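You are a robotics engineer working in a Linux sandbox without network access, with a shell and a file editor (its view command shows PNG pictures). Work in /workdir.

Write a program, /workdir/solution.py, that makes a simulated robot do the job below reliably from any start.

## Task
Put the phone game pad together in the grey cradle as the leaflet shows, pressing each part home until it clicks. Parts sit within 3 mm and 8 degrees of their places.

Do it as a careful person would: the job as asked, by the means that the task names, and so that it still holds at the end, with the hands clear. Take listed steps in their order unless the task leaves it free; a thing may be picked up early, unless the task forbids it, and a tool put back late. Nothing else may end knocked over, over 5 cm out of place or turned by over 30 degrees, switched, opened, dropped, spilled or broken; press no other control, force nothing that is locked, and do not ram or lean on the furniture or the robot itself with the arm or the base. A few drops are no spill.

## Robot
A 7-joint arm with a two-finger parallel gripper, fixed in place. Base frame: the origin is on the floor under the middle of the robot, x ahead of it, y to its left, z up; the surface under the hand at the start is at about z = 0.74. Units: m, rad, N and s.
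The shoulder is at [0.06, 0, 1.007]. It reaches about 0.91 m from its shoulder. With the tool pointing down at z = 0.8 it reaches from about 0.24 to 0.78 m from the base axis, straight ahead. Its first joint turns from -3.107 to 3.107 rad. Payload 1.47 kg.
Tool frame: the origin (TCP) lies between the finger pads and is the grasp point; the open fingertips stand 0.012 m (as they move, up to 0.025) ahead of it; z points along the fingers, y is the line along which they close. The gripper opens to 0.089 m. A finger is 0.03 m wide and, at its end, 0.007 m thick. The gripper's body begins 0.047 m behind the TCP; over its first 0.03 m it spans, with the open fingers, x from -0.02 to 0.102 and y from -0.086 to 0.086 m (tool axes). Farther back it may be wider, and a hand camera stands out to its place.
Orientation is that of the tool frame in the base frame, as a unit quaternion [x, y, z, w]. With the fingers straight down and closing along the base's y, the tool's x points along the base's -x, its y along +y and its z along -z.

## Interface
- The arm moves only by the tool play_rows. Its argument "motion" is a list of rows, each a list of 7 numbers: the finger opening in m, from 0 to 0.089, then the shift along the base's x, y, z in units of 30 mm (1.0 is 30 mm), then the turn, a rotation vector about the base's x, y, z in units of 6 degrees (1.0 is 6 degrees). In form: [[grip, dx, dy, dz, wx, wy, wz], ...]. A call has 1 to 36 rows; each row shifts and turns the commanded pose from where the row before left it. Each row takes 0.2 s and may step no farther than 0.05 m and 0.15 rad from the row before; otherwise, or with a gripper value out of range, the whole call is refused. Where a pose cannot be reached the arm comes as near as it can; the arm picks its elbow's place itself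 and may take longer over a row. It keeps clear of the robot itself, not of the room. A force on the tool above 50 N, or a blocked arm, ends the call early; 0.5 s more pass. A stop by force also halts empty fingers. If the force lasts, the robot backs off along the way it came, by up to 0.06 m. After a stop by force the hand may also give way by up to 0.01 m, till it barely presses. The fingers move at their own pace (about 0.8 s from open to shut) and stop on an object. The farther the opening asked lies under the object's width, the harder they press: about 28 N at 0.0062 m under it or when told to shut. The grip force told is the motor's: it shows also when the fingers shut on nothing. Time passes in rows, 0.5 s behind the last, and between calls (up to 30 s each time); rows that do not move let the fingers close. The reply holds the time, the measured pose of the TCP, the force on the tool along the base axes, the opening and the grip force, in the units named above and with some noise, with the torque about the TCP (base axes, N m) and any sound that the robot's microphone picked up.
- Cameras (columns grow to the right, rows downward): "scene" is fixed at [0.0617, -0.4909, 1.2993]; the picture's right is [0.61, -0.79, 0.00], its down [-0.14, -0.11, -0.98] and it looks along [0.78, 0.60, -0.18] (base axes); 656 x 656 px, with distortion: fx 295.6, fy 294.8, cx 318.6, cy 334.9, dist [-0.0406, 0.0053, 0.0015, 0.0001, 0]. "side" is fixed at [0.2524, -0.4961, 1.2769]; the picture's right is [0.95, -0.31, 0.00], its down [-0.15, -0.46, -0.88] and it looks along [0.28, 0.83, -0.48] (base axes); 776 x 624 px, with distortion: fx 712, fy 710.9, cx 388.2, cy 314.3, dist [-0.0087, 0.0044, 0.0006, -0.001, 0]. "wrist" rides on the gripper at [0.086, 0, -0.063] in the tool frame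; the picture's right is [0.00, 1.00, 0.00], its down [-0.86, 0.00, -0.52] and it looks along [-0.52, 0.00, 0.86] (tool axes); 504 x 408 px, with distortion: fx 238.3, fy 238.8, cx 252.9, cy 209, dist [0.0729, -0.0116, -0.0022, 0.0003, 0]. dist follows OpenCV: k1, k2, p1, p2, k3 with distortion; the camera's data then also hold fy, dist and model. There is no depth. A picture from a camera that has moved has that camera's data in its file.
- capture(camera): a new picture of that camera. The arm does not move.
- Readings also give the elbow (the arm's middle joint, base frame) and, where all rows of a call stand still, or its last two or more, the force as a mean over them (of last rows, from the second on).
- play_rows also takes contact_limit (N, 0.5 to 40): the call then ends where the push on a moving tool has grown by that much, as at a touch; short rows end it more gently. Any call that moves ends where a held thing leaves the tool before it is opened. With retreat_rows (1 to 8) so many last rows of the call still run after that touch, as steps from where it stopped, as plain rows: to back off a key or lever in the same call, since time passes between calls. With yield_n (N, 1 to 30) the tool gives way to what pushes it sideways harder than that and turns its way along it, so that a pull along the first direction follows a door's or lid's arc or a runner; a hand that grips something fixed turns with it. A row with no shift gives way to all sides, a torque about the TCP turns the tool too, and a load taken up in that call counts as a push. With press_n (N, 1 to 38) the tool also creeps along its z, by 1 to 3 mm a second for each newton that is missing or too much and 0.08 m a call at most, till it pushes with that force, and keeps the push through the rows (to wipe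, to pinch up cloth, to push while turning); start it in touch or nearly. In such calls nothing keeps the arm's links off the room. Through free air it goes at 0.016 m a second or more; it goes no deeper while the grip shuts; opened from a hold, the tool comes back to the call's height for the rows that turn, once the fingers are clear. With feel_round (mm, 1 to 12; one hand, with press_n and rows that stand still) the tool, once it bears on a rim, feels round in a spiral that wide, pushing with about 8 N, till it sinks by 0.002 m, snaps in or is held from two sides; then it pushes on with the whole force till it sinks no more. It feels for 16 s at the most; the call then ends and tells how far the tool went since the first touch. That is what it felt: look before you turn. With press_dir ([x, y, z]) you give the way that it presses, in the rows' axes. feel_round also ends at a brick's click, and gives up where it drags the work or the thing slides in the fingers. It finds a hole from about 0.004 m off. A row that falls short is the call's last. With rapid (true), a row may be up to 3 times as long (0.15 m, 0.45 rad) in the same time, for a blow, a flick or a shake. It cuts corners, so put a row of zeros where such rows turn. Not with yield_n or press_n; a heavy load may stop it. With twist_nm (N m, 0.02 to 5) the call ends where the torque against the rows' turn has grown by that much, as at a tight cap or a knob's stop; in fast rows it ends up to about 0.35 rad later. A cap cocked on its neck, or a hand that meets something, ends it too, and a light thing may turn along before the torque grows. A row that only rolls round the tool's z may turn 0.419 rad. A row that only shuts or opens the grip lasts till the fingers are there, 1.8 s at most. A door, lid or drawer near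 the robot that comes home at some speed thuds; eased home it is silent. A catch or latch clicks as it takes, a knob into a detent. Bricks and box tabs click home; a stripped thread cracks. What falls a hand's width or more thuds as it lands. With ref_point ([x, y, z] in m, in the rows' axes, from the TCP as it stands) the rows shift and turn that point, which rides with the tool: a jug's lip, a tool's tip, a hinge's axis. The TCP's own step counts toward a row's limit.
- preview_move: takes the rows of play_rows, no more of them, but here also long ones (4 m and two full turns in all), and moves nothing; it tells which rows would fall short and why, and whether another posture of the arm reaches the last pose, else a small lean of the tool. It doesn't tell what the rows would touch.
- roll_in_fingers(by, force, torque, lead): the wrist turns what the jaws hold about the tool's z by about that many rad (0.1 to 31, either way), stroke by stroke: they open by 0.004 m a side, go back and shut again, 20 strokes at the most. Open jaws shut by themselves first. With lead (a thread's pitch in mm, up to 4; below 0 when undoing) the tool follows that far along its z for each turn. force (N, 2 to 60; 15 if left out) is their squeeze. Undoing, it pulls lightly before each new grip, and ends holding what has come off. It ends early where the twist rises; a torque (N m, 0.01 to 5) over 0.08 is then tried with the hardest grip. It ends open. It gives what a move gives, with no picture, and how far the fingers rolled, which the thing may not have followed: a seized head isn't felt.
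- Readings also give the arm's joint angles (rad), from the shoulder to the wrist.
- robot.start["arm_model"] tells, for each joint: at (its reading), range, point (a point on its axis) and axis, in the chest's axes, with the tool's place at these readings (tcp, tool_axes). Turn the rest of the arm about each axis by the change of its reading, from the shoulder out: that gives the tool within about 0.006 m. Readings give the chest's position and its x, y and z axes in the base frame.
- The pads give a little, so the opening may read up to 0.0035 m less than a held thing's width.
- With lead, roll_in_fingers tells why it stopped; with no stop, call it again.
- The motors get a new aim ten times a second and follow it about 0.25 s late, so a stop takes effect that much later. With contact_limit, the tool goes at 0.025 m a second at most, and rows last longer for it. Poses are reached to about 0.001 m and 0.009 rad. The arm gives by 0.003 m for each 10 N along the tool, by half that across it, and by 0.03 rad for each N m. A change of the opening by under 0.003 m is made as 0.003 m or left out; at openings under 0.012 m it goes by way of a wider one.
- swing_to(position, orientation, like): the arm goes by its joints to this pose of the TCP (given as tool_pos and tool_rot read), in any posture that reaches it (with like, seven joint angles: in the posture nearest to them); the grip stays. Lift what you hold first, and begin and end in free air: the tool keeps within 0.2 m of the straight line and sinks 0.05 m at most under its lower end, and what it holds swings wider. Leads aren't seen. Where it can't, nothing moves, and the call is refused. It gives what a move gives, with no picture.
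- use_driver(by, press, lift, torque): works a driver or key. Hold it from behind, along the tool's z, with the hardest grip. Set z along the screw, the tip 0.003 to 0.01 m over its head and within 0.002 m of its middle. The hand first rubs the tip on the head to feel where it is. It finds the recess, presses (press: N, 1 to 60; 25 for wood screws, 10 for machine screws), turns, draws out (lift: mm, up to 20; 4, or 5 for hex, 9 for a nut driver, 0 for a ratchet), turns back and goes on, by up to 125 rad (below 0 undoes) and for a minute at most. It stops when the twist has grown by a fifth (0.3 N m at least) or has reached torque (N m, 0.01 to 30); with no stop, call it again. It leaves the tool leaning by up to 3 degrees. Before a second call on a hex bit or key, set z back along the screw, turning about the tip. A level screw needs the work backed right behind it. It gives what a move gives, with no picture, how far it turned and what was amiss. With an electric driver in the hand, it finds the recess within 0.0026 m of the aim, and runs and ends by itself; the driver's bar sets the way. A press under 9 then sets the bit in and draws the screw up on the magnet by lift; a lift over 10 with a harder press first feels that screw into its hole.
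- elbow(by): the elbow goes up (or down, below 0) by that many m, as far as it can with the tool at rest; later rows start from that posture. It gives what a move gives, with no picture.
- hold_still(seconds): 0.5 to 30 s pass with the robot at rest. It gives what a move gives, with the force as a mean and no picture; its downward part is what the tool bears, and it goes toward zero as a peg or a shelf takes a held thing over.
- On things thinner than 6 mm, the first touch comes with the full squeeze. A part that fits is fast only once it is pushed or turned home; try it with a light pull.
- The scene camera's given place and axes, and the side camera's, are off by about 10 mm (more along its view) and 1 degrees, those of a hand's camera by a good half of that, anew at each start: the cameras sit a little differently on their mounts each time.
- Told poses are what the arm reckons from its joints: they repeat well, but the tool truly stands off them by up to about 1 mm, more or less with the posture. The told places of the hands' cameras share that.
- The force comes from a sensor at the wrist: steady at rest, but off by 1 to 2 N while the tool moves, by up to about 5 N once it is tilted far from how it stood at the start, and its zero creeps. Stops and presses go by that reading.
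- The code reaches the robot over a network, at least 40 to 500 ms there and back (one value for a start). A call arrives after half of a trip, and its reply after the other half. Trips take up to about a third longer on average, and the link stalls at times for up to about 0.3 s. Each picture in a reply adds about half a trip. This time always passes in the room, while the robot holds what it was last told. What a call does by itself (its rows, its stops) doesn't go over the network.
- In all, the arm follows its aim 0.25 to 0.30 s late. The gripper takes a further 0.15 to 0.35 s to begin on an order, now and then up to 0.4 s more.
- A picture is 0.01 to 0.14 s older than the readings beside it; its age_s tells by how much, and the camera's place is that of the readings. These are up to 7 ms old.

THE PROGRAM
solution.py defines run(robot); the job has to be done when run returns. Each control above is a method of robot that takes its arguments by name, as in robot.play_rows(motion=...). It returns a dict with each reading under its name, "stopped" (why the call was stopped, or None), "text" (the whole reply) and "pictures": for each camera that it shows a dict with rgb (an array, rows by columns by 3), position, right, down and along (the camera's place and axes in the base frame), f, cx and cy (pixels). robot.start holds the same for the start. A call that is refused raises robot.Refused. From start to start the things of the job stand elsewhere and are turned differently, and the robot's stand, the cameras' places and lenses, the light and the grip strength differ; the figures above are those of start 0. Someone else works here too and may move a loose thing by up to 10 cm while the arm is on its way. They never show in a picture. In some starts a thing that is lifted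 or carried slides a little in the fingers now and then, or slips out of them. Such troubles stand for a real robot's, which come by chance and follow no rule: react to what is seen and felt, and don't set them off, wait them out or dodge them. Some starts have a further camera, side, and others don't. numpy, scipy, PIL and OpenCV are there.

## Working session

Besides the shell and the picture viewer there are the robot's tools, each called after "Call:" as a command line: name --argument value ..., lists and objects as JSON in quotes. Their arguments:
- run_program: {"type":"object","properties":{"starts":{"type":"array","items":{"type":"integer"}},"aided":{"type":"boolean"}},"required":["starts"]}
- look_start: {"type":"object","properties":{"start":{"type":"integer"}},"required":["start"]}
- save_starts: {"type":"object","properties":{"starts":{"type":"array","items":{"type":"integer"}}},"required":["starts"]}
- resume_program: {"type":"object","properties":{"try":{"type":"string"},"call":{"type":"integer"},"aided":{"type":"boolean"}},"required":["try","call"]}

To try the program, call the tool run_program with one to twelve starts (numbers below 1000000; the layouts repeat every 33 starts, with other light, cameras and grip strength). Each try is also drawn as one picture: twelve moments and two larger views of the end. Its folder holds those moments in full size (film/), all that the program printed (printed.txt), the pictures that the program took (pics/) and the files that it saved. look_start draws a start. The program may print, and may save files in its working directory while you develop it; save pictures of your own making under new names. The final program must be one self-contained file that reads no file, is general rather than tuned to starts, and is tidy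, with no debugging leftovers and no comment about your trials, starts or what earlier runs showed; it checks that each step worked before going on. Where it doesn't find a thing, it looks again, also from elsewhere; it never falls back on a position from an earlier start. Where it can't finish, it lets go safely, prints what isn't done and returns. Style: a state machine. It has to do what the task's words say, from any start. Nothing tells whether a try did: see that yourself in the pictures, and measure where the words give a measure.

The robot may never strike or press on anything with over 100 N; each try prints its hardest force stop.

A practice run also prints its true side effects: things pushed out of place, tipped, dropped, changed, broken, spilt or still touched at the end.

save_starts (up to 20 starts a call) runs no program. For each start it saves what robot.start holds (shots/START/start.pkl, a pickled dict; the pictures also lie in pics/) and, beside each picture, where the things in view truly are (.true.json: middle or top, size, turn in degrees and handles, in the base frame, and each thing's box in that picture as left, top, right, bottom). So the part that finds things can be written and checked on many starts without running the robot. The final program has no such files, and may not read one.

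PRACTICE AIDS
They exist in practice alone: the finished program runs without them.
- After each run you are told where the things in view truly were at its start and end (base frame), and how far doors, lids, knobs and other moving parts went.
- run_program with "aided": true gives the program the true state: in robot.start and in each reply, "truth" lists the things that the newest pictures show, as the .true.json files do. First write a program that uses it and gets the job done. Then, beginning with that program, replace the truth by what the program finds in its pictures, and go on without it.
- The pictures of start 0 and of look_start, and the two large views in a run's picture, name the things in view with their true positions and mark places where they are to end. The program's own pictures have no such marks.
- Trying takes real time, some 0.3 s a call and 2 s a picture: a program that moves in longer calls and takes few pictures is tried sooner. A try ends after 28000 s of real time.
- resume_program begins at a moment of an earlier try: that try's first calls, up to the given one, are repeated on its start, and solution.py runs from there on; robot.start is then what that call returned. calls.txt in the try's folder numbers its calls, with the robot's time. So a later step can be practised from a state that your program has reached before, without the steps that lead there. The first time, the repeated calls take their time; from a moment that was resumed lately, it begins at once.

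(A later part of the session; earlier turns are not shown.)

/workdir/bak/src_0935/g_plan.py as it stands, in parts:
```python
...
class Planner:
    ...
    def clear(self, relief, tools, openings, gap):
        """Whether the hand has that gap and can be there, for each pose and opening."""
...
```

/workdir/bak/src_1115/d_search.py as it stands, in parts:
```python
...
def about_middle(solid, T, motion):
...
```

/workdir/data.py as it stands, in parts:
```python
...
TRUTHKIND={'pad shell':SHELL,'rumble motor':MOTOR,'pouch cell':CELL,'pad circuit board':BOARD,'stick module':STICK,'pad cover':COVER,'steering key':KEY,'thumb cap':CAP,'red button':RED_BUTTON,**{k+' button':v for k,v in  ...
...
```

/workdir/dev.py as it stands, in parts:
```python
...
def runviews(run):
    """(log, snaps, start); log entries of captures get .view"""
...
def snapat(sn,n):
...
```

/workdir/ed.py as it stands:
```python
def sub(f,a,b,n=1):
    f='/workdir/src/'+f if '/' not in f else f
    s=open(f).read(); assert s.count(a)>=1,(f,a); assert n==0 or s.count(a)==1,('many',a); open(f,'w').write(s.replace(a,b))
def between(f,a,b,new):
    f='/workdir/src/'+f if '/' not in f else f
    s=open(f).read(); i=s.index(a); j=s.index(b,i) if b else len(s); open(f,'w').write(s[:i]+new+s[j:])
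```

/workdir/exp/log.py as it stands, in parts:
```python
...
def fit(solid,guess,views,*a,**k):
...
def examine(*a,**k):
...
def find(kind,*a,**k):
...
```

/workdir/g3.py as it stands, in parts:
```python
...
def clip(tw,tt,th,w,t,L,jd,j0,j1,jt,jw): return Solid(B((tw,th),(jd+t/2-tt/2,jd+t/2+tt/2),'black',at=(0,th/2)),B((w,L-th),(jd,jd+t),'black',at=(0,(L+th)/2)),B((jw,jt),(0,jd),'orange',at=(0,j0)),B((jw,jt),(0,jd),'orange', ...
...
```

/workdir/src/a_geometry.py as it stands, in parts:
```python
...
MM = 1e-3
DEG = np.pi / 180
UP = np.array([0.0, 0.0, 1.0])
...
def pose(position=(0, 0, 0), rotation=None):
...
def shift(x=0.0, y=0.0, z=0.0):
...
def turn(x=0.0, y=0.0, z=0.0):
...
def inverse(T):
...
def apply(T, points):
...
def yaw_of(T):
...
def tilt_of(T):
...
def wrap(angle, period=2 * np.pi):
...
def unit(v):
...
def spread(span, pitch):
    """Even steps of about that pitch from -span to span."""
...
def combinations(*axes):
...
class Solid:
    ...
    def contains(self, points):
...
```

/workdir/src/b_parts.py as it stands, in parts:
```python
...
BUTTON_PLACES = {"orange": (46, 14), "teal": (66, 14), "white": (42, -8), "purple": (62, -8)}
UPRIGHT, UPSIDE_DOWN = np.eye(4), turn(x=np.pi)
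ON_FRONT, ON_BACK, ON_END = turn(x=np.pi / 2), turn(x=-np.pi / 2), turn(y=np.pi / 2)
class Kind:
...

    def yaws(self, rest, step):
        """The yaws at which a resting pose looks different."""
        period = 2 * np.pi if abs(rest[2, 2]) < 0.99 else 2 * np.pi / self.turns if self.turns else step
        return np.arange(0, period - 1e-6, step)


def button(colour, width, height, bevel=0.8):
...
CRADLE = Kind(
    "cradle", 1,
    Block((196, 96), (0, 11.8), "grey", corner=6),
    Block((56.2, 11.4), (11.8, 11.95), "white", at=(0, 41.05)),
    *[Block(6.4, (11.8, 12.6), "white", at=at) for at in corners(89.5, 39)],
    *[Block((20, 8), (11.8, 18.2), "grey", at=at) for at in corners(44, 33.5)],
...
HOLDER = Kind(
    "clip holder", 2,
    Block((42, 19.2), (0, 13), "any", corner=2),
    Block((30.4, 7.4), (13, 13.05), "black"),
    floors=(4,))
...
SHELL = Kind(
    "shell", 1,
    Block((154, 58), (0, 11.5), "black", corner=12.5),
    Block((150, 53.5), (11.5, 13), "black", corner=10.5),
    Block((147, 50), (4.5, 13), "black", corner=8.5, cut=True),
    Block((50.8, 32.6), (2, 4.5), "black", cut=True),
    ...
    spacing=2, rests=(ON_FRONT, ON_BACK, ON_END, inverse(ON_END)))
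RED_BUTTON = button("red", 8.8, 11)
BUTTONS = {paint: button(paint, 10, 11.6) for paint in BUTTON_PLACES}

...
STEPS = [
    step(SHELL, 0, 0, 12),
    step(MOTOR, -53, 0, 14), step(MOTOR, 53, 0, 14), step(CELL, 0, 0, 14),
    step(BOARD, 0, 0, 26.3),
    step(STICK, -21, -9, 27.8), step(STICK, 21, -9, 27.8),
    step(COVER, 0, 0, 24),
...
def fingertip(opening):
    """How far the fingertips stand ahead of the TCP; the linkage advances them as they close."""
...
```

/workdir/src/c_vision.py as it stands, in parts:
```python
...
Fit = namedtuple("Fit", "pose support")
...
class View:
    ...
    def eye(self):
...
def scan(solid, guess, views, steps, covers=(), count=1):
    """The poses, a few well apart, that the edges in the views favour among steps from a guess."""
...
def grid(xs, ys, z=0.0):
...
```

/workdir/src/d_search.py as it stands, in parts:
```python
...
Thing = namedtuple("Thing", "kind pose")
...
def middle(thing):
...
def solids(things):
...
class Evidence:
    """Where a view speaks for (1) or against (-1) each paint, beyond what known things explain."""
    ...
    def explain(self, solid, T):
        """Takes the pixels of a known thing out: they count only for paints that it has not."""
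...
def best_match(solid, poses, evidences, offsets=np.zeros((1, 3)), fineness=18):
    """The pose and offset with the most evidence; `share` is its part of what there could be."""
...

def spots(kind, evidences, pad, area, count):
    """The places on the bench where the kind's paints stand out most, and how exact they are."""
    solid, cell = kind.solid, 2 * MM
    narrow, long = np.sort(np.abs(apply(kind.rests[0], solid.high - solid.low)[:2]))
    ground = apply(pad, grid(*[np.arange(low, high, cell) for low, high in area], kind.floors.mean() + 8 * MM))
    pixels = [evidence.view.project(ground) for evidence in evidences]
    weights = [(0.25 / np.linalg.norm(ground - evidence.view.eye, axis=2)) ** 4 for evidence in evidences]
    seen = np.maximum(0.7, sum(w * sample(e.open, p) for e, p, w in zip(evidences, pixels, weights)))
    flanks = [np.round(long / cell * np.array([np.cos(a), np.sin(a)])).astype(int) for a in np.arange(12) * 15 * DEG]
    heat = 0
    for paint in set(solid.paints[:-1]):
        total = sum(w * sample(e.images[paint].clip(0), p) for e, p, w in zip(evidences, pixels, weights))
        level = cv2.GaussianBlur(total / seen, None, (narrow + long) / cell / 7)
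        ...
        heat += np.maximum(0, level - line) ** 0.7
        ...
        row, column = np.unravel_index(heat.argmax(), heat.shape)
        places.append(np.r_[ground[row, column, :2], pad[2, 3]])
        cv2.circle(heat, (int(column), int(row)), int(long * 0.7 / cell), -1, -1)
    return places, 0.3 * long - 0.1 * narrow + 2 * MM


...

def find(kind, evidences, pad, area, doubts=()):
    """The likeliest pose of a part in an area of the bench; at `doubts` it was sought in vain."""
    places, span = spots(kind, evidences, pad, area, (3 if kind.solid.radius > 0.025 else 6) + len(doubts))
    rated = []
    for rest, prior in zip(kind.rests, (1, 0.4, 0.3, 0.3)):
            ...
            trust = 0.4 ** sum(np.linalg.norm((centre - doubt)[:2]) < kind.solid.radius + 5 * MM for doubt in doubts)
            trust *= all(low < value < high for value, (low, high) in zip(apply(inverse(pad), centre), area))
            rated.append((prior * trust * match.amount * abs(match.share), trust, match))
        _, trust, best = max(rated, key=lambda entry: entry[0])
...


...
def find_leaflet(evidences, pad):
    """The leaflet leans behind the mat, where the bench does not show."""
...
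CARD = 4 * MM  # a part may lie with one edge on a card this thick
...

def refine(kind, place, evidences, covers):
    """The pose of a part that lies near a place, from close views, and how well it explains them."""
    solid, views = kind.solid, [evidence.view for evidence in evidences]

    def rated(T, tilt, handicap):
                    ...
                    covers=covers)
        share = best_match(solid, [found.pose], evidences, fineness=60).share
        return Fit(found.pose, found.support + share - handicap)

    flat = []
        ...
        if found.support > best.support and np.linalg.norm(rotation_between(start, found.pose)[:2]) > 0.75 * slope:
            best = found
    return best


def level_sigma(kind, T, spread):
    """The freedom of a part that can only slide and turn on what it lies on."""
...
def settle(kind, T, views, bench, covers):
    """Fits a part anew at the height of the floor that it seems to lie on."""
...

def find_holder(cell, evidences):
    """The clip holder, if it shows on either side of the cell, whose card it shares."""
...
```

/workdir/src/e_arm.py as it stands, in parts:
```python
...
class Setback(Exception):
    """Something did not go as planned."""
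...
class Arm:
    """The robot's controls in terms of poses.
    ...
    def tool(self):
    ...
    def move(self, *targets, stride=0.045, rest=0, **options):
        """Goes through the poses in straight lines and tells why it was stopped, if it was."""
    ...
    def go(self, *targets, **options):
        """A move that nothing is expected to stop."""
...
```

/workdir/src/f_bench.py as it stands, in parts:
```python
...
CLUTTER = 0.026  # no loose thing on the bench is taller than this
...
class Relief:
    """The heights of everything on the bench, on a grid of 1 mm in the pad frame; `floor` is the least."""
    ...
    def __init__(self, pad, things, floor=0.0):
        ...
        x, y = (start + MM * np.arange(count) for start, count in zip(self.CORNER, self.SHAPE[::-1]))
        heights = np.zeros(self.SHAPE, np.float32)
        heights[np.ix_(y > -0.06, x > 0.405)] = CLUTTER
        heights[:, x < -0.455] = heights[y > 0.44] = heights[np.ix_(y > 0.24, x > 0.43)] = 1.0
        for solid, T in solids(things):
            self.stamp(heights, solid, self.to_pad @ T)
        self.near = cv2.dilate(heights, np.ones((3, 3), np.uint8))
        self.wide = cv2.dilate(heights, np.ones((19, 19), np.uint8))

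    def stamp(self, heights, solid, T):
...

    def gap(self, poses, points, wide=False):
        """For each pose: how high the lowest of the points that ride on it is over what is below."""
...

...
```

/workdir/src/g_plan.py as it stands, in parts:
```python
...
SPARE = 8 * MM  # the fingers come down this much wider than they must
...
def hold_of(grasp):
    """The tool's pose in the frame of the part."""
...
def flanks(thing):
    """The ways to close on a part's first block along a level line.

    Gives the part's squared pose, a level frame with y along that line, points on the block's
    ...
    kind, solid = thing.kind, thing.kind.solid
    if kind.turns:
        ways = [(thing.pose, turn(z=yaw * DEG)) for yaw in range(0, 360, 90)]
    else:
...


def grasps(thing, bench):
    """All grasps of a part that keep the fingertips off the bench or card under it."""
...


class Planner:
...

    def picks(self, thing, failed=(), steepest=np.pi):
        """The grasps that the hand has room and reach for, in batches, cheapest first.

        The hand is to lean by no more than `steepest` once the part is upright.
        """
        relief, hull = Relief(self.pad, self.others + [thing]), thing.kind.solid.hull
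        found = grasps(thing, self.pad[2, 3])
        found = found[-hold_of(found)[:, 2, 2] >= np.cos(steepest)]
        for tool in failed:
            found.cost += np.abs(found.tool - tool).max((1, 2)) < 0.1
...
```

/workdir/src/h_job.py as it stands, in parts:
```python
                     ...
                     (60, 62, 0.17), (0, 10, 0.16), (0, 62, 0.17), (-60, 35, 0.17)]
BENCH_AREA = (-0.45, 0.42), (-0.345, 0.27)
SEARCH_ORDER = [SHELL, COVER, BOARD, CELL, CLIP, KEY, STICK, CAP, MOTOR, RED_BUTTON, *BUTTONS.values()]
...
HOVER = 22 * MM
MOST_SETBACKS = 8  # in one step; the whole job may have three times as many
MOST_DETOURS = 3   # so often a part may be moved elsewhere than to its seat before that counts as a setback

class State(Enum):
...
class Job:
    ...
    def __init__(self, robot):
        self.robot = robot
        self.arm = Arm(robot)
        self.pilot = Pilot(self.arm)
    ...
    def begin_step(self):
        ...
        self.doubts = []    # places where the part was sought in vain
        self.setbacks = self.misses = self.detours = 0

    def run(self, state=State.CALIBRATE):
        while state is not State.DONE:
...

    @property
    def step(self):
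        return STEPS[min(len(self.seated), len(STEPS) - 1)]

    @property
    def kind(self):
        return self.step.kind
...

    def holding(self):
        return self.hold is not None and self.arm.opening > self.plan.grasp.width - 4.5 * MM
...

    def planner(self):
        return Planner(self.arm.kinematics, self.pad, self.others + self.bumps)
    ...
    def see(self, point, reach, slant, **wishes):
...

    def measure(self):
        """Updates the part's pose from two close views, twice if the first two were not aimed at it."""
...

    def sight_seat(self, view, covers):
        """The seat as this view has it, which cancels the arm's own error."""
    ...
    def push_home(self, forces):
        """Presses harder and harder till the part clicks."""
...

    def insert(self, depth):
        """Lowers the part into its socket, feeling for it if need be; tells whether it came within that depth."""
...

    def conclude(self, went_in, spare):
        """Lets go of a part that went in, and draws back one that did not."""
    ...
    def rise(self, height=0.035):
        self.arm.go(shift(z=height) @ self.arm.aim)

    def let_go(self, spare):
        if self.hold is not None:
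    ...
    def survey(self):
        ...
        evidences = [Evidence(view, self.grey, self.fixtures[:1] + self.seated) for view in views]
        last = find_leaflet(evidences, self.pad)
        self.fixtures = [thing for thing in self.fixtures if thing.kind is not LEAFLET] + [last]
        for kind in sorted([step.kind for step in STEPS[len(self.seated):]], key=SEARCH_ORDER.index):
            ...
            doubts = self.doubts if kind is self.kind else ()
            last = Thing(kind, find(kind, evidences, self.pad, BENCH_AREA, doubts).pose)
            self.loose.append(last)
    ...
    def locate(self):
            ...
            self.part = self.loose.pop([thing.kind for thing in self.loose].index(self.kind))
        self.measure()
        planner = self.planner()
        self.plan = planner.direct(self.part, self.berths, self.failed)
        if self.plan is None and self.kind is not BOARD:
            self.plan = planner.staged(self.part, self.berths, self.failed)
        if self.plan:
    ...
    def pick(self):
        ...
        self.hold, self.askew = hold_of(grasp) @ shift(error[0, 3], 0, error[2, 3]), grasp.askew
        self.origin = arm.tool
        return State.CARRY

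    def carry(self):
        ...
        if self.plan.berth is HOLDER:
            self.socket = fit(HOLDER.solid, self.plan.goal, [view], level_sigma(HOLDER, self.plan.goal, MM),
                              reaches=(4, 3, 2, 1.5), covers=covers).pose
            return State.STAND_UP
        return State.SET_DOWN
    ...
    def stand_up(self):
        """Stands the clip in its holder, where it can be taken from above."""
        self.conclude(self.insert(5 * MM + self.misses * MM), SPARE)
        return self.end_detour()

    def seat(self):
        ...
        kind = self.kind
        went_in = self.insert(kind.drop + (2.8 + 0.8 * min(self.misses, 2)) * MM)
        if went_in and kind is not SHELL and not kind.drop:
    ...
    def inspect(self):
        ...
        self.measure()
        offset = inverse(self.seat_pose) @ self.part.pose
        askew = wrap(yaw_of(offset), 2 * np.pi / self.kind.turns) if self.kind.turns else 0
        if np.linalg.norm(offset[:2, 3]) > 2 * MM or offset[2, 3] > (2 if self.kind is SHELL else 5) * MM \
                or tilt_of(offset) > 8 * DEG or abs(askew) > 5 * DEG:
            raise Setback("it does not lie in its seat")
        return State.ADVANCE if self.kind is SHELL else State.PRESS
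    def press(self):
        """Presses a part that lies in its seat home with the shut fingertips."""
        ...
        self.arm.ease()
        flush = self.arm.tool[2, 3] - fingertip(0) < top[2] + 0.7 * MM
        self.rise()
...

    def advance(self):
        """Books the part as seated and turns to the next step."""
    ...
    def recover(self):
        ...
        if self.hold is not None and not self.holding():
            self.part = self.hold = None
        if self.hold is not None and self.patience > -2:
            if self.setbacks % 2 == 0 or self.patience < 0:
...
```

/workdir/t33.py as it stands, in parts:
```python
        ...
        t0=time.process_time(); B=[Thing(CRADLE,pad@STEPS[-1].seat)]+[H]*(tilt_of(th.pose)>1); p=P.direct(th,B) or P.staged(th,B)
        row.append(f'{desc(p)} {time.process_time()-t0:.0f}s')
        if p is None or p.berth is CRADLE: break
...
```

View /workdir/v/a.png

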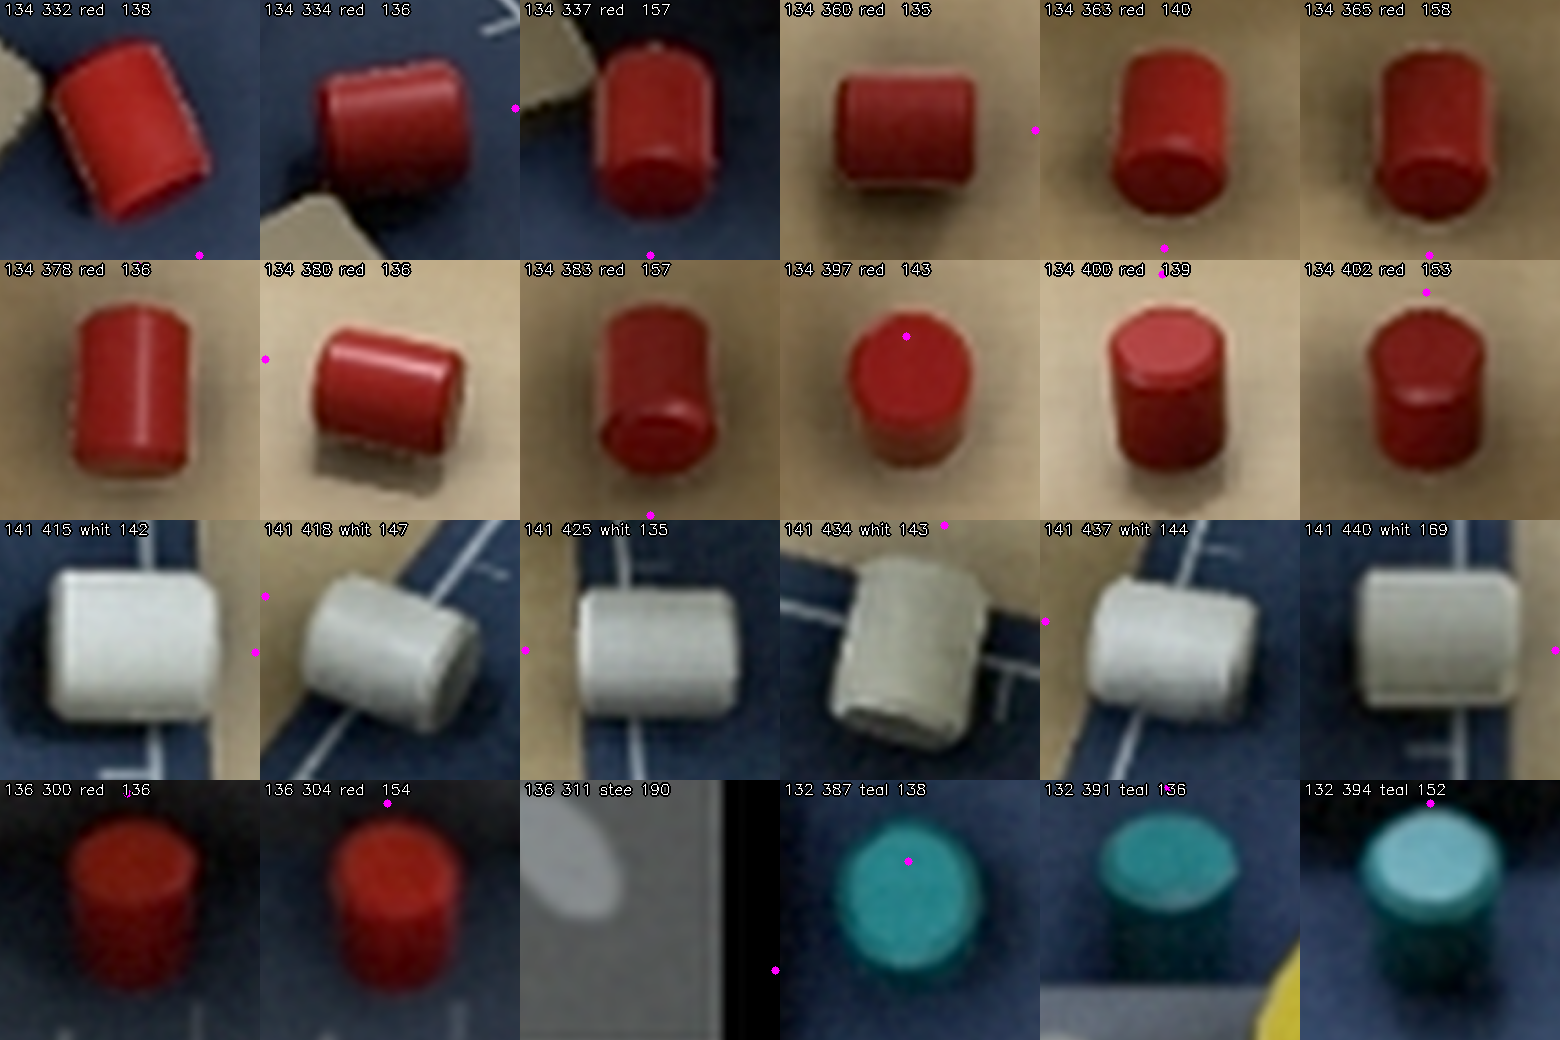

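```bash
cd /workdir && export OMP_NUM_THREADS=1; python - <<'E'
from ed import *
# parts
sub('b_parts.py','RED_BUTTON = button("red", 8.8, 11)\nBUTTONS = {paint: button(paint, 10, 11.6) for paint in BUTTON_PLACES}',
'RED_BUTTON = button("red", 8.8, 11.1)\nBUTTONS = {paint: button(paint, 10, 11.9) for paint in BUTTON_PLACES}\nTWO_ENDED = [RED_BUTTON, *BUTTONS.values()]  # they look alike either way up, but click only one way')
sub('b_parts.py','''    def yaws(self, rest, step):''','''    @property
    def flip(self):
        """The motion in its own frame that swaps its top and its bottom."""
        return about_middle(self.solid, UPRIGHT, UPSIDE_DOWN)

    def yaws(self, rest, step):''')
# relief
sub('f_bench.py','''        heights = np.zeros(self.SHAPE, np.float32)
        heights[np.ix_(y > -0.06, x > 0.405)] = CLUTTER
        heights[:, x < -0.455] = heights[y > 0.44] = heights[np.ix_(y > 0.24, x > 0.43)] = 1.0
        for solid, T in solids(things):
            self.stamp(heights, solid, self.to_pad @ T)
''','''        self.tops, heights = np.zeros((2, *self.SHAPE), np.float32)
        for solid, T in solids(things):
            self.stamp(self.tops, solid, self.to_pad @ T)
        heights[np.ix_(y > -0.06, x > 0.405)] = CLUTTER
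        heights[:, x < -0.455] = heights[y > 0.44] = heights[np.ix_(y > 0.24, x > 0.43)] = 1.0
        np.maximum(heights, self.tops, out=heights)
''')
sub('f_bench.py','''    def gap(self, poses, points, wide=False):''','''    def drop(self, points):
        """Where the points would land on the things or the bench; small hollows are bridged."""
        placed = apply(self.to_pad, points)
        cells = self.cells(placed)
        bridged = cv2.morphologyEx(self.tops, cv2.MORPH_CLOSE, np.ones((13, 13), np.uint8))
        placed[..., 2] = bridged[cells[..., 1], cells[..., 0]]
        return apply(inverse(self.to_pad), placed)

    def gap(self, poses, points, wide=False):''')
# search
sub('d_search.py','''def spots(kind, evidences, pad, area, count):
    """The places on the bench where the kind's paints stand out most, and how exact they are."""
    solid, cell = kind.solid, 2 * MM
''','''SEARCH_PITCH = 2 * MM


def spots(kind, evidences, terrain, count):
    """The points of the terrain where the kind's paints stand out most, and how exact they are."""
    solid, cell = kind.solid, SEARCH_PITCH
''')
sub('d_search.py',"    ground = apply(pad, grid(*[np.arange(low, high, cell) for low, high in area], kind.floors.mean() + 8 * MM))\n","    ground = terrain + (kind.floors.mean() + 8 * MM) * UP\n")
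sub('d_search.py',"        places.append(np.r_[ground[row, column, :2], pad[2, 3]])\n","        places.append(terrain[row, column])\n")
sub('d_search.py','''def find(kind, evidences, pad, area, doubts=()):
    """The likeliest pose of a part in an area of the bench; at `doubts` it was sought in vain."""
    places, span = spots(kind, evidences, pad, area, (3 if kind.solid.radius > 0.025 else 6) + len(doubts))
''','''def find(kind, evidences, terrain, doubts=()):
    """The likeliest pose of a part on a grid of points; at `doubts` it was sought in vain."""
    places, span = spots(kind, evidences, terrain, (3 if kind.solid.radius > 0.025 else 6) + len(doubts))
''')
sub('d_search.py',"            trust *= all(low < value < high for value, (low, high) in zip(apply(inverse(pad), centre), area))\n","            trust *= np.linalg.norm(terrain[..., :2] - centre[:2], axis=2).min() < SEARCH_PITCH\n")
sub('d_search.py','''def refine(kind, place, evidences, covers):
    """The pose of a part that lies near a place, from close views, and how well it explains them."""
''','''def merit(solid, found, evidences):
    """How well a fit explains the edges and the paints of close views."""
    return found.support + best_match(solid, [found.pose], evidences, fineness=60).share


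def refine(kind, place, evidences, covers):
    """The pose of a part that lies near a place, from close views, and its merit."""
''')
sub('d_search.py','''        share = best_match(solid, [found.pose], evidences, fineness=60).share
        return Fit(found.pose, found.support + share - handicap)
''','''        return Fit(found.pose, merit(solid, found, evidences) - handicap)
''')
sub('d_search.py','''            best = found
    return best

''','''            best = found
    return Fit(settle(kind, best.pose, views, place[2], covers), best.support)

''')
sub('d_search.py','''def find_holder(cell, evidences):''','''def track_holder(guess, view, covers):
    """The clip holder near where it was; its card slides on the mat."""
    for span in (0.024, 4 * MM):
        steps = combinations(spread(span, MM), spread(span, MM), 0, 0, 0, spread(0.2, 0.04))
        guess = scan(HOLDER.solid, guess, [view], steps, covers)[0].pose
    return fit(HOLDER.solid, guess, [view], level_sigma(HOLDER, guess, MM), covers=covers)


def find_holder(cell, evidences):''')
# planner
between('g_plan.py','    if kind.turns:\n        ways = [(thing.pose, turn(z=yaw','def grasps(thing, bench):','''    first = solid.blocks[0].vertices
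    if kind.turns:
        ways = [(thing.pose, turn(z=yaw * DEG), first) for yaw in range(0, 360, 90)]
    else:
        ways = [(thing.pose @ turn(z=yaw * DEG), np.eye(4), first) for yaw in range(0, 360, 15)]
    if np.ptp(first[:, 2]) > solid.high[2] - 2 * MM:
        ways += [(thing.pose, way, solid.hull) for way in (ON_FRONT, ON_BACK)]
    for T, way, vertices in ways:
        block = apply(inverse(way), vertices)
        closing, width = (T @ way)[:3, 1], np.ptp(block[:, 1])
        if abs(closing[2]) > (0.5 if kind.turns or tilt_of(T) < 1 else 0.14) or width > 0.07:
            continue
        level = unit(closing * (1, 1, 0))
        part = about_middle(solid, T, turn(*np.cross(closing, level)))
        frame = shift(*middle(thing)) @ turn(z=np.arctan2(-level[0], level[1]))
        side = block[block[:, 1] > block[:, 1].max() - 0.2 * MM]
        xs, zs = (np.linspace(side[:, k].min(), side[:, k].max(), int(np.ptp(side[:, k]) / MM) + 1) for k in (0, 2))
        patch = apply(way, grid(xs, zs, block[:, 1].max()).reshape(-1, 3)[:, [0, 2, 1]])
        patch = patch[solid.contains(0.98 * patch + 0.02 * vertices.mean(0))]
        yield part, frame, apply(inverse(frame) @ part, patch)[:, ::2], width


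''')
sub('g_plan.py','''    """The ways to close on a part's first block along a level line.
''','''    """The ways to close on a part's first block, or on its two ends, along a level line.
''')
sub('g_plan.py','''    def picks(self, thing, failed=(), steepest=np.pi):
        """The grasps that the hand has room and reach for, in batches, cheapest first.

        The hand is to lean by no more than `steepest` once the part is upright.
        """
''','''    def picks(self, thing, failed, steepest=None):
        """The grasps that the hand has room and reach for, in batches, cheapest first.

        With `steepest` they are to serve for seating: the hand leans by no more than that once
        the part is upright, and a part that has to be turned up is taken squarely.
        """
''')
sub('g_plan.py','''        found = found[-hold_of(found)[:, 2, 2] >= np.cos(steepest)]
''','''        if steepest:
            found = found[(-hold_of(found)[:, 2, 2] >= np.cos(steepest))
                          & ((found.askew == 0) | (tilt_of(thing.pose) < 45 * DEG))]
''')
# job
H='h_job.py'
sub(H,'BENCH_AREA = (-0.45, 0.42), (-0.345, 0.27)','BENCH_AREA = grid(np.arange(-0.45, 0.42, SEARCH_PITCH), np.arange(-0.345, 0.27, SEARCH_PITCH))')
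sub(H,'MOST_DETOURS = 3 ','MOST_DETOURS = 8 ')
sub(H,'''        self.setbacks = self.misses = self.detours = 0
''','''        self.setbacks = self.misses = self.detours = 0
        self.arm.sounds.clear()
''')
sub(H,'''    def holding(self):''','''    def in_seat(self):
        offset = inverse(self.seat_pose) @ self.part.pose
        askew = wrap(yaw_of(offset), 2 * np.pi / self.kind.turns) if self.kind.turns else 0
        return np.linalg.norm(offset[:2, 3]) < 2 * MM and offset[2, 3] < (2 if self.kind is SHELL else 5) * MM \\
            and tilt_of(offset) < 8 * DEG and abs(askew) < 5 * DEG

    def holding(self):''')
sub(H,'''    def planner(self):''','''    def terrain(self, points):
        """Where a part above each of the points would lie."""
        return Relief(self.pad, self.fixtures[:1] + self.seated).drop(points)

    def planner(self):''')
between(H,'    def measure(self):','    def sight_seat(','''    def interpret(self, views):
        """The part's pose in close views and its merit; off the bench it may lie at any slant."""
        kind, covers, centre = self.kind, solids(self.others), middle(self.part)
        evidences = [Evidence(view, self.grey, self.others) for view in views]
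        place, fits = self.terrain(centre), []
        if place[2] > self.pad[2, 3] + CARD or centre[2] > self.pad[2, 3] + CLUTTER:
            found = examine(kind, self.part.pose, views, covers)
            fits.append(Fit(found.pose, merit(kind.solid, found, evidences) + 0.35))
            if found.support > 0.8:
                return fits[0]
        return max(fits + [refine(kind, place, evidences, covers)], key=lambda entry: entry.support)

    def measure(self):
        """Updates the part's pose from two close views, twice if the first two were not aimed at it."""
        kind, radius = self.kind, self.kind.solid.radius
        for _ in range(2):
            centre, top = middle(self.part), self.part.pose[:3, 2]
            views = []
            for slant in (20, 45):
                views.append(self.see(centre, 0.13 + radius / 2, slant, radius=radius,
                                      unlike=[unit(centre - view.eye) for view in views]))
            T, rating = self.interpret(views)
            if rating < 0.65 + 0.1 * np.clip(self.setbacks - 2, 0, 4):
                self.part = None
                self.doubts.append(centre)
                raise Setback("it is not where it was expected")
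            self.part = Thing(kind, T @ kind.flip if kind in TWO_ENDED and T[:3, 2] @ top < -0.2 else T)
            if np.linalg.norm((middle(self.part) - centre)[:2]) < 7 * MM:
                return

''')
between(H,'    def insert(self, depth):','    def conclude(','''    def insert(self, socket, depth, feel=False):
        """Lowers the part into a socket, feeling for it if asked; tells whether it came within that depth."""
        arm, target = self.arm, socket @ self.hold

        def entered():
            offset = arm.tool[:3, 3] - target[:3, 3]
            return self.latched or (-3 * MM < offset[2] < depth and np.linalg.norm(offset[:2]) < 3.5 * MM)

        arm.sounds.clear()
        arm.go(shift(z=HOVER - 2 * MM) @ target)
        arm.move(shift(z=-0.004) @ target, stride=0.002, contact_limit=2)
        for _ in range(6):
            height = arm.tool[2, 3]
            self.push_home([5])
            if entered() or arm.tool[2, 3] > height - MM:
                break
        if feel and not entered():
            arm.press(10, feel_round=2.5)
        return entered()

''')
sub(H,'''        self.arm.go(shift(z=height) @ self.arm.aim)

    def let_go''','''        target = shift(z=height) @ self.arm.aim
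        if self.arm.move(target):
            self.arm.go(target)

    def let_go''')
sub(H,'''        last = find_leaflet(evidences, self.pad)
''','''        terrain, last = self.terrain(apply(self.pad, BENCH_AREA)), find_leaflet(evidences, self.pad)
''')
sub(H,"find(kind, evidences, self.pad, BENCH_AREA, doubts)","find(kind, evidences, terrain, doubts)")
sub(H,'''        self.measure()
        planner = self.planner()
''','''        self.measure()
        if self.in_seat():
            return State.ADVANCE if self.kind is SHELL else State.PRESS
        planner = self.planner()
''')
between(H,'            self.socket = fit(HOLDER.solid','            return State.STAND_UP','''            self.socket, support = track_holder(self.plan.goal, view, covers)
            if support < 0.5:
                raise Setback("its holder is not where it was")
            self.fixtures[1:-1] = [Thing(HOLDER, self.socket)]
''')
sub(H,'''        self.conclude(self.insert(5 * MM + self.misses * MM), SPARE)
''','''        tries = (self.insert(self.socket @ shift(y=across * MM), 3 * MM) for across in (0, 1.3, -1.3, 2.6, -2.6))
        self.conclude(any(tries), SPARE)
''')
sub(H,"self.insert(kind.drop + (2.8 + 0.8 * min(self.misses, 2)) * MM)","self.insert(self.socket, kind.drop + (2.8 + 0.8 * min(self.misses, 2)) * MM, feel=True)")
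between(H,'        offset = inverse(self.seat_pose) @ self.part.pose\n        askew = wrap(yaw_of(offset), 2 * np.pi / self.kind.turns) if self.kind.turns else 0\n        if ','            raise Setback("it does not lie in its seat")','        if not self.in_seat():\n')
between(H,'        flush = self.arm.tool[2, 3]','    def advance(self):','''        proud = self.arm.tool[2, 3] - fingertip(0) - top[2]
        self.rise()
        if self.latched:
            return State.ADVANCE
        if proud < -2.5 * MM:
            self.part = None
            raise Setback("the seat is empty")
        if self.kind in TWO_ENDED:
            self.part = Thing(self.kind, self.part.pose @ self.kind.flip)
            raise Setback("it did not click, so it is upside down")
        if proud > 0.7 * MM:
            raise Setback("it did not click")
        return State.ADVANCE

''')
sub(H,'''            self.part = self.hold = None
''','''            offset = inverse(self.seat_pose) @ self.arm.tool @ inverse(self.hold)
            self.part = Thing(self.kind, self.seat_pose) if np.linalg.norm(offset[:2, 3]) < 0.01 else None
            self.hold = None
''')
sub(H,'''        self.robot = robot
        self.arm = Arm(robot)''','''        self.robot = robot
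        self.arm = Arm(robot)''')
E
grep -n "find(\|spots(\|BENCH_AREA\|settle(" t14.py t16.py t19.py data.py exp/log.py | head; cat t14.py; cat t19.py | head -40
```

```text
t14.py:4:def spots(*a,**k):
t14.py:5:    global PL; r=_spots(*a,**k); PL=r[0]; return r
t14.py:14:        MS=[]; m=find(k,E,pad,BENCH_AREA); last=Thing(k,m.pose); things.append(last)
exp/log.py:84:def find(kind,*a,**k):
exp/log.py:85:    m=_find(kind,*a,**k); _t('    find',kind.name,round(m.share,2),_P(m.pose)); return m
exec(open('data.py').read())
import time
_spots=spots; _search=search
def spots(*a,**k):
    global PL; r=_spots(*a,**k); PL=r[0]; return r
def search(*a,**k):
    m=_search(*a,**k); MS.append(m); return m
for name in halves(survey_names()):
    d=survey_set(name); pad=d['pad']; t0=time.time()
    E=[Evidence(v,d['grey'],[Thing(CRADLE,pad)]+d['seated']) for v in d['views']]
    last=find_leaflet(E,pad); row=[]; things=[last]
    for k in sorted([s.kind for s in STEPS[len(d['seated']):]],key=SEARCH_ORDER.index):
        for e in E: e.explain(last.kind.solid,last.pose)
        MS=[]; m=find(k,E,pad,BENCH_AREA); last=Thing(k,m.pose); things.append(last)
        c=[t for t in d['truth'] if TRUTHKIND.get(t['name']) is k]; x=''
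        if c:
            off=lambda p:min(np.linalg.norm(p[:2]-t['centre'][:2]) for t in c)
            t=min(c,key=lambda t:np.linalg.norm(middle(last)-t['centre'])); D=off(middle(last))*1000
            rank=min([i for i,p in enumerate(PL) if np.linalg.norm(p[:2]-t['centre'][:2])<k.solid.radius]+[99])
            false=max([q.share for q in MS if off(apply(q.pose,k.solid.centre))>k.solid.radius]+[-1])
            x=(f'/{false:.2f}' if false>m.share-0.25 else '')+(f' r{rank}' if rank>1 else '')+('' if D<4 else f' D{D:.0f}')+('' if abs(tilt_of(m.pose)/DEG-t['tilt'])<25 else f" T{tilt_of(m.pose)/DEG:.0f}/{t['tilt']:.0f}")
        if x or m.share<0.35: row.append(f'{k.name.split()[-1][:4] if "butt" not in k.name else k.name[:3]} {m.share:.2f}{x}')
    print(name,round(time.time()-t0),'|'.join(row),flush=True)
"""examine on close-view cases"""
exec(open('data.py').read())
import time,os
for name in halves([n for n in close_names() if n[0]=='0']):
    t0=time.time(); row=[]; res=[]
    for d in close_set(name):
        k,pad=d['kind'],d['pad']; c=apply(d['guess'],k.solid.centre)
        if not np.all(np.abs(apply(inverse(pad),c)[:2])<CRADLE.solid.high[:2]): continue
        f=examine(k,d['guess'],d['views'],solids(d['others'])); O=inverse(d['seat'])@f.pose; txt=f"{d['n']}{short(k)} {f.support:.2f} {(O[:3,3]*1000).round(1)} t{tilt_of(O)/DEG:.0f}"
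        res.append((d['n'],f.pose,f.support))
        if d['truth']:
            t=min(d['truth'],key=lambda t:np.linalg.norm(c-t['centre'])); P=np.array(t['centre'])
            e=(apply(f.pose,k.solid.centre)-P)*1000
            if np.linalg.norm(e)>1.5: txt+=' D'+str(e.round().astype(int))
            if abs(tilt_of(f.pose)/DEG-t['tilt'])>2: txt+=f" T{t['tilt']:.0f}"
        row.append(txt.replace('  ',' '))
    pickle.dump(res,open(f'/tmp/ref_{name}.pkl','wb'))
    print(name,len(res),f'{time.time()-t0:.0f}s','|'.join(row),flush=True)
```

```bash
cd /workdir && export OMP_NUM_THREADS=1; python - <<'E'
from ed import *
H='h_job.py'
sub(H,'''        self.setbacks = self.misses''','''        self.pressed = False  # whether the part has been pressed in vain as it now lies
        self.setbacks = self.misses''')
sub(H,'''        if self.in_seat():
            return State.ADVANCE''','''        if self.in_seat() and not self.pressed:
            return State.ADVANCE''')
sub(H,'''        if self.latched:
            return State.ADVANCE
        if proud''','''        if self.latched:
            return State.ADVANCE
        self.pressed = True
        if proud''')
sub(H,"        self.origin = arm.tool\n","        self.origin, self.pressed = arm.tool, False\n")
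sub('/workdir/t14.py',"find(k,E,pad,BENCH_AREA)","find(k,E,TER)")
sub('/workdir/t14.py',"    last=find_leaflet","    TER=Relief(pad,[Thing(CRADLE,pad)]+d['seated']).drop(apply(pad,BENCH_AREA)); last=find_leaflet")
E
cat > t40.py <<'E'
"""replay of surveys and close looks in run logs: t40.py RUN [from to]"""
exec(open('data.py').read())
import sys,time
log,sn,st=runviews(sys.argv[1]); a,b=(map(int,sys.argv[2:4]) if len(sys.argv)>2 else (0,9999))
for (n,name,_),(m,*_) in zip(sn,sn[1:]):
    if not a<=n<=b or name not in('survey','locate','inspect'): continue
    J=snapat([x for x in sn if x[0]==n and x[1]==name],n); V=[e['view'] for e in log if 'view' in e and n<e['n']<=m]; P=inverse(J.pad); t0=time.process_time()
    def show(T,k): 
        c=apply(T,k.solid.centre); tr=[t for t in V[-1].truth or [] if TRUTHKIND.get(t['name']) is k]; t=min(tr,key=lambda t:np.linalg.norm(c-t['centre'])) if tr else None
        return f"{k.name} {(apply(P,c)*1000).round(1)} t{tilt_of(T)/DEG:.0f}"+(f" err {((c-t['centre'])*1000).round(1)} t{t['tilt']}" if t else '')
    if name=='survey':
        E=[Evidence(v,J.grey,J.fixtures[:1]+J.seated) for v in V]; TER=J.terrain(apply(J.pad,BENCH_AREA)); last=find_leaflet(E,J.pad)
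        for k in sorted([s.kind for s in STEPS[len(J.seated):]],key=SEARCH_ORDER.index):
            for e in E: e.explain(last.kind.solid,last.pose)
            f=find(k,E,TER); last=Thing(k,f.pose)
            if k is J.kind: print(n,'survey',show(f.pose,k),round(f.share,2)); GUESS=last
    else:
        if J.part is None: J.part=J.loose.pop([t.kind for t in J.loose].index(J.kind)); J.part=globals().pop('GUESS',J.part)
        f=J.interpret(V[:2]); print(n,name,show(f.pose,J.kind),round(f.support,2),f'{time.process_time()-t0:.0f}s')
E
python t40.py 022_start132 399 440 & python t40.py 022_start154 619 660; wait; (python t40.py 022_start153 100 300 > /tmp/o1 & python t40.py 021_start107 50 130; wait; cat /tmp/o1)
```

```text
399 survey teal button [-30.   45.1  17.9] t0 err [0.1 0.8 0.2] t0 0.52
423 locate teal button [-29.2  45.6  18.4] t2 err [ 0.6 -0.1  0.7] t0 1.71 2s
432 locate teal button [-14.4  43.   12. ] t98 err [ -2.  -14.9  -5.7] t0 0.91 3s
436 locate teal button [-13.8  43.   12.2] t88 err [ -2.  -15.5  -5.5] t0 1.0 3s
440 locate teal button [-28.9  44.8  17.9] t0 err [-0.2 -0.3  0.2] t0 1.32 3s
619 locate phone clip [241.6 -39.   12.7] t90 1.67 9s
637 locate phone clip [241.9 -39.   12.6] t90 1.7 9s
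651 locate phone clip [242.9 -37.8  12.7] t90 1.62 8s
55 locate shell [ -20.3 -163.4   10. ] t0 err [-0.7  0.2 -0. ] t0 1.41 6s
76 inspect shell [-0.3 -0.1 22.2] t1 err [-0.4  0.4  0.2] t0 0.77 9s
82 survey shell [322.4 -71.8  10. ] t0 err [ -71.6 -322.3  -12. ] t0 -0.14
115 locate shell [344.5 -42.4  10. ] t0 err [ -42.2 -344.3  -12. ] t0 0.03 6s
121 survey shell [368.7 -20.2  14. ] t0 err [ -20.  -368.6   -8. ] t0 -0.09
121 locate motor [ 326.8 -146.1    5.4] t0 err [ 0.7 -0.3  1.1] t0 1.72 5s
145 locate cell [268.4  38.8  15.5] t0 err [1.3 0.1 0.3] t0 1.66 3s
168 inspect cell [ 0.  -0.3 19.6] t1 err [ 1.1 -0.6  1.6] t0 1.44 2s
183 locate board [-183.8  150.7   14.3] t0 err [ 0.8 -0.1  1.4] t0 1.59 6s
195 locate board [-168.   149.3   14.2] t0 err [0.7 0.7 1.4] t0 1.56 6s
223 inspect board [-3.2  0.1 32.7] t10 err [0.7 0.4 1.7] t10 1.59 2s
227 locate board [-2.9  0.2 32.3] t10 err [0.6 0.2 1.3] t10 1.91 2s
250 inspect board [-0.3 -0.5 31.1] t0 err [ 1.3 -0.3  2. ] t0 1.87 2s
264 locate stick module [153.1  13.2  12. ] t0 err [1.2 0.1 0.9] t0 1.49 3s
291 locate stick module [-21.1  -9.2  36.7] t0 err [ 0.7 -0.4  0.7] t0 1.59 1s
```

```bash
cd /workdir && export OMP_NUM_THREADS=1; time timeout 570 python t14.py 2>&1 | cut -c1-200
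```

```text
real	9m30.016s
user	8m50.462s
sys	0m1.168s
```

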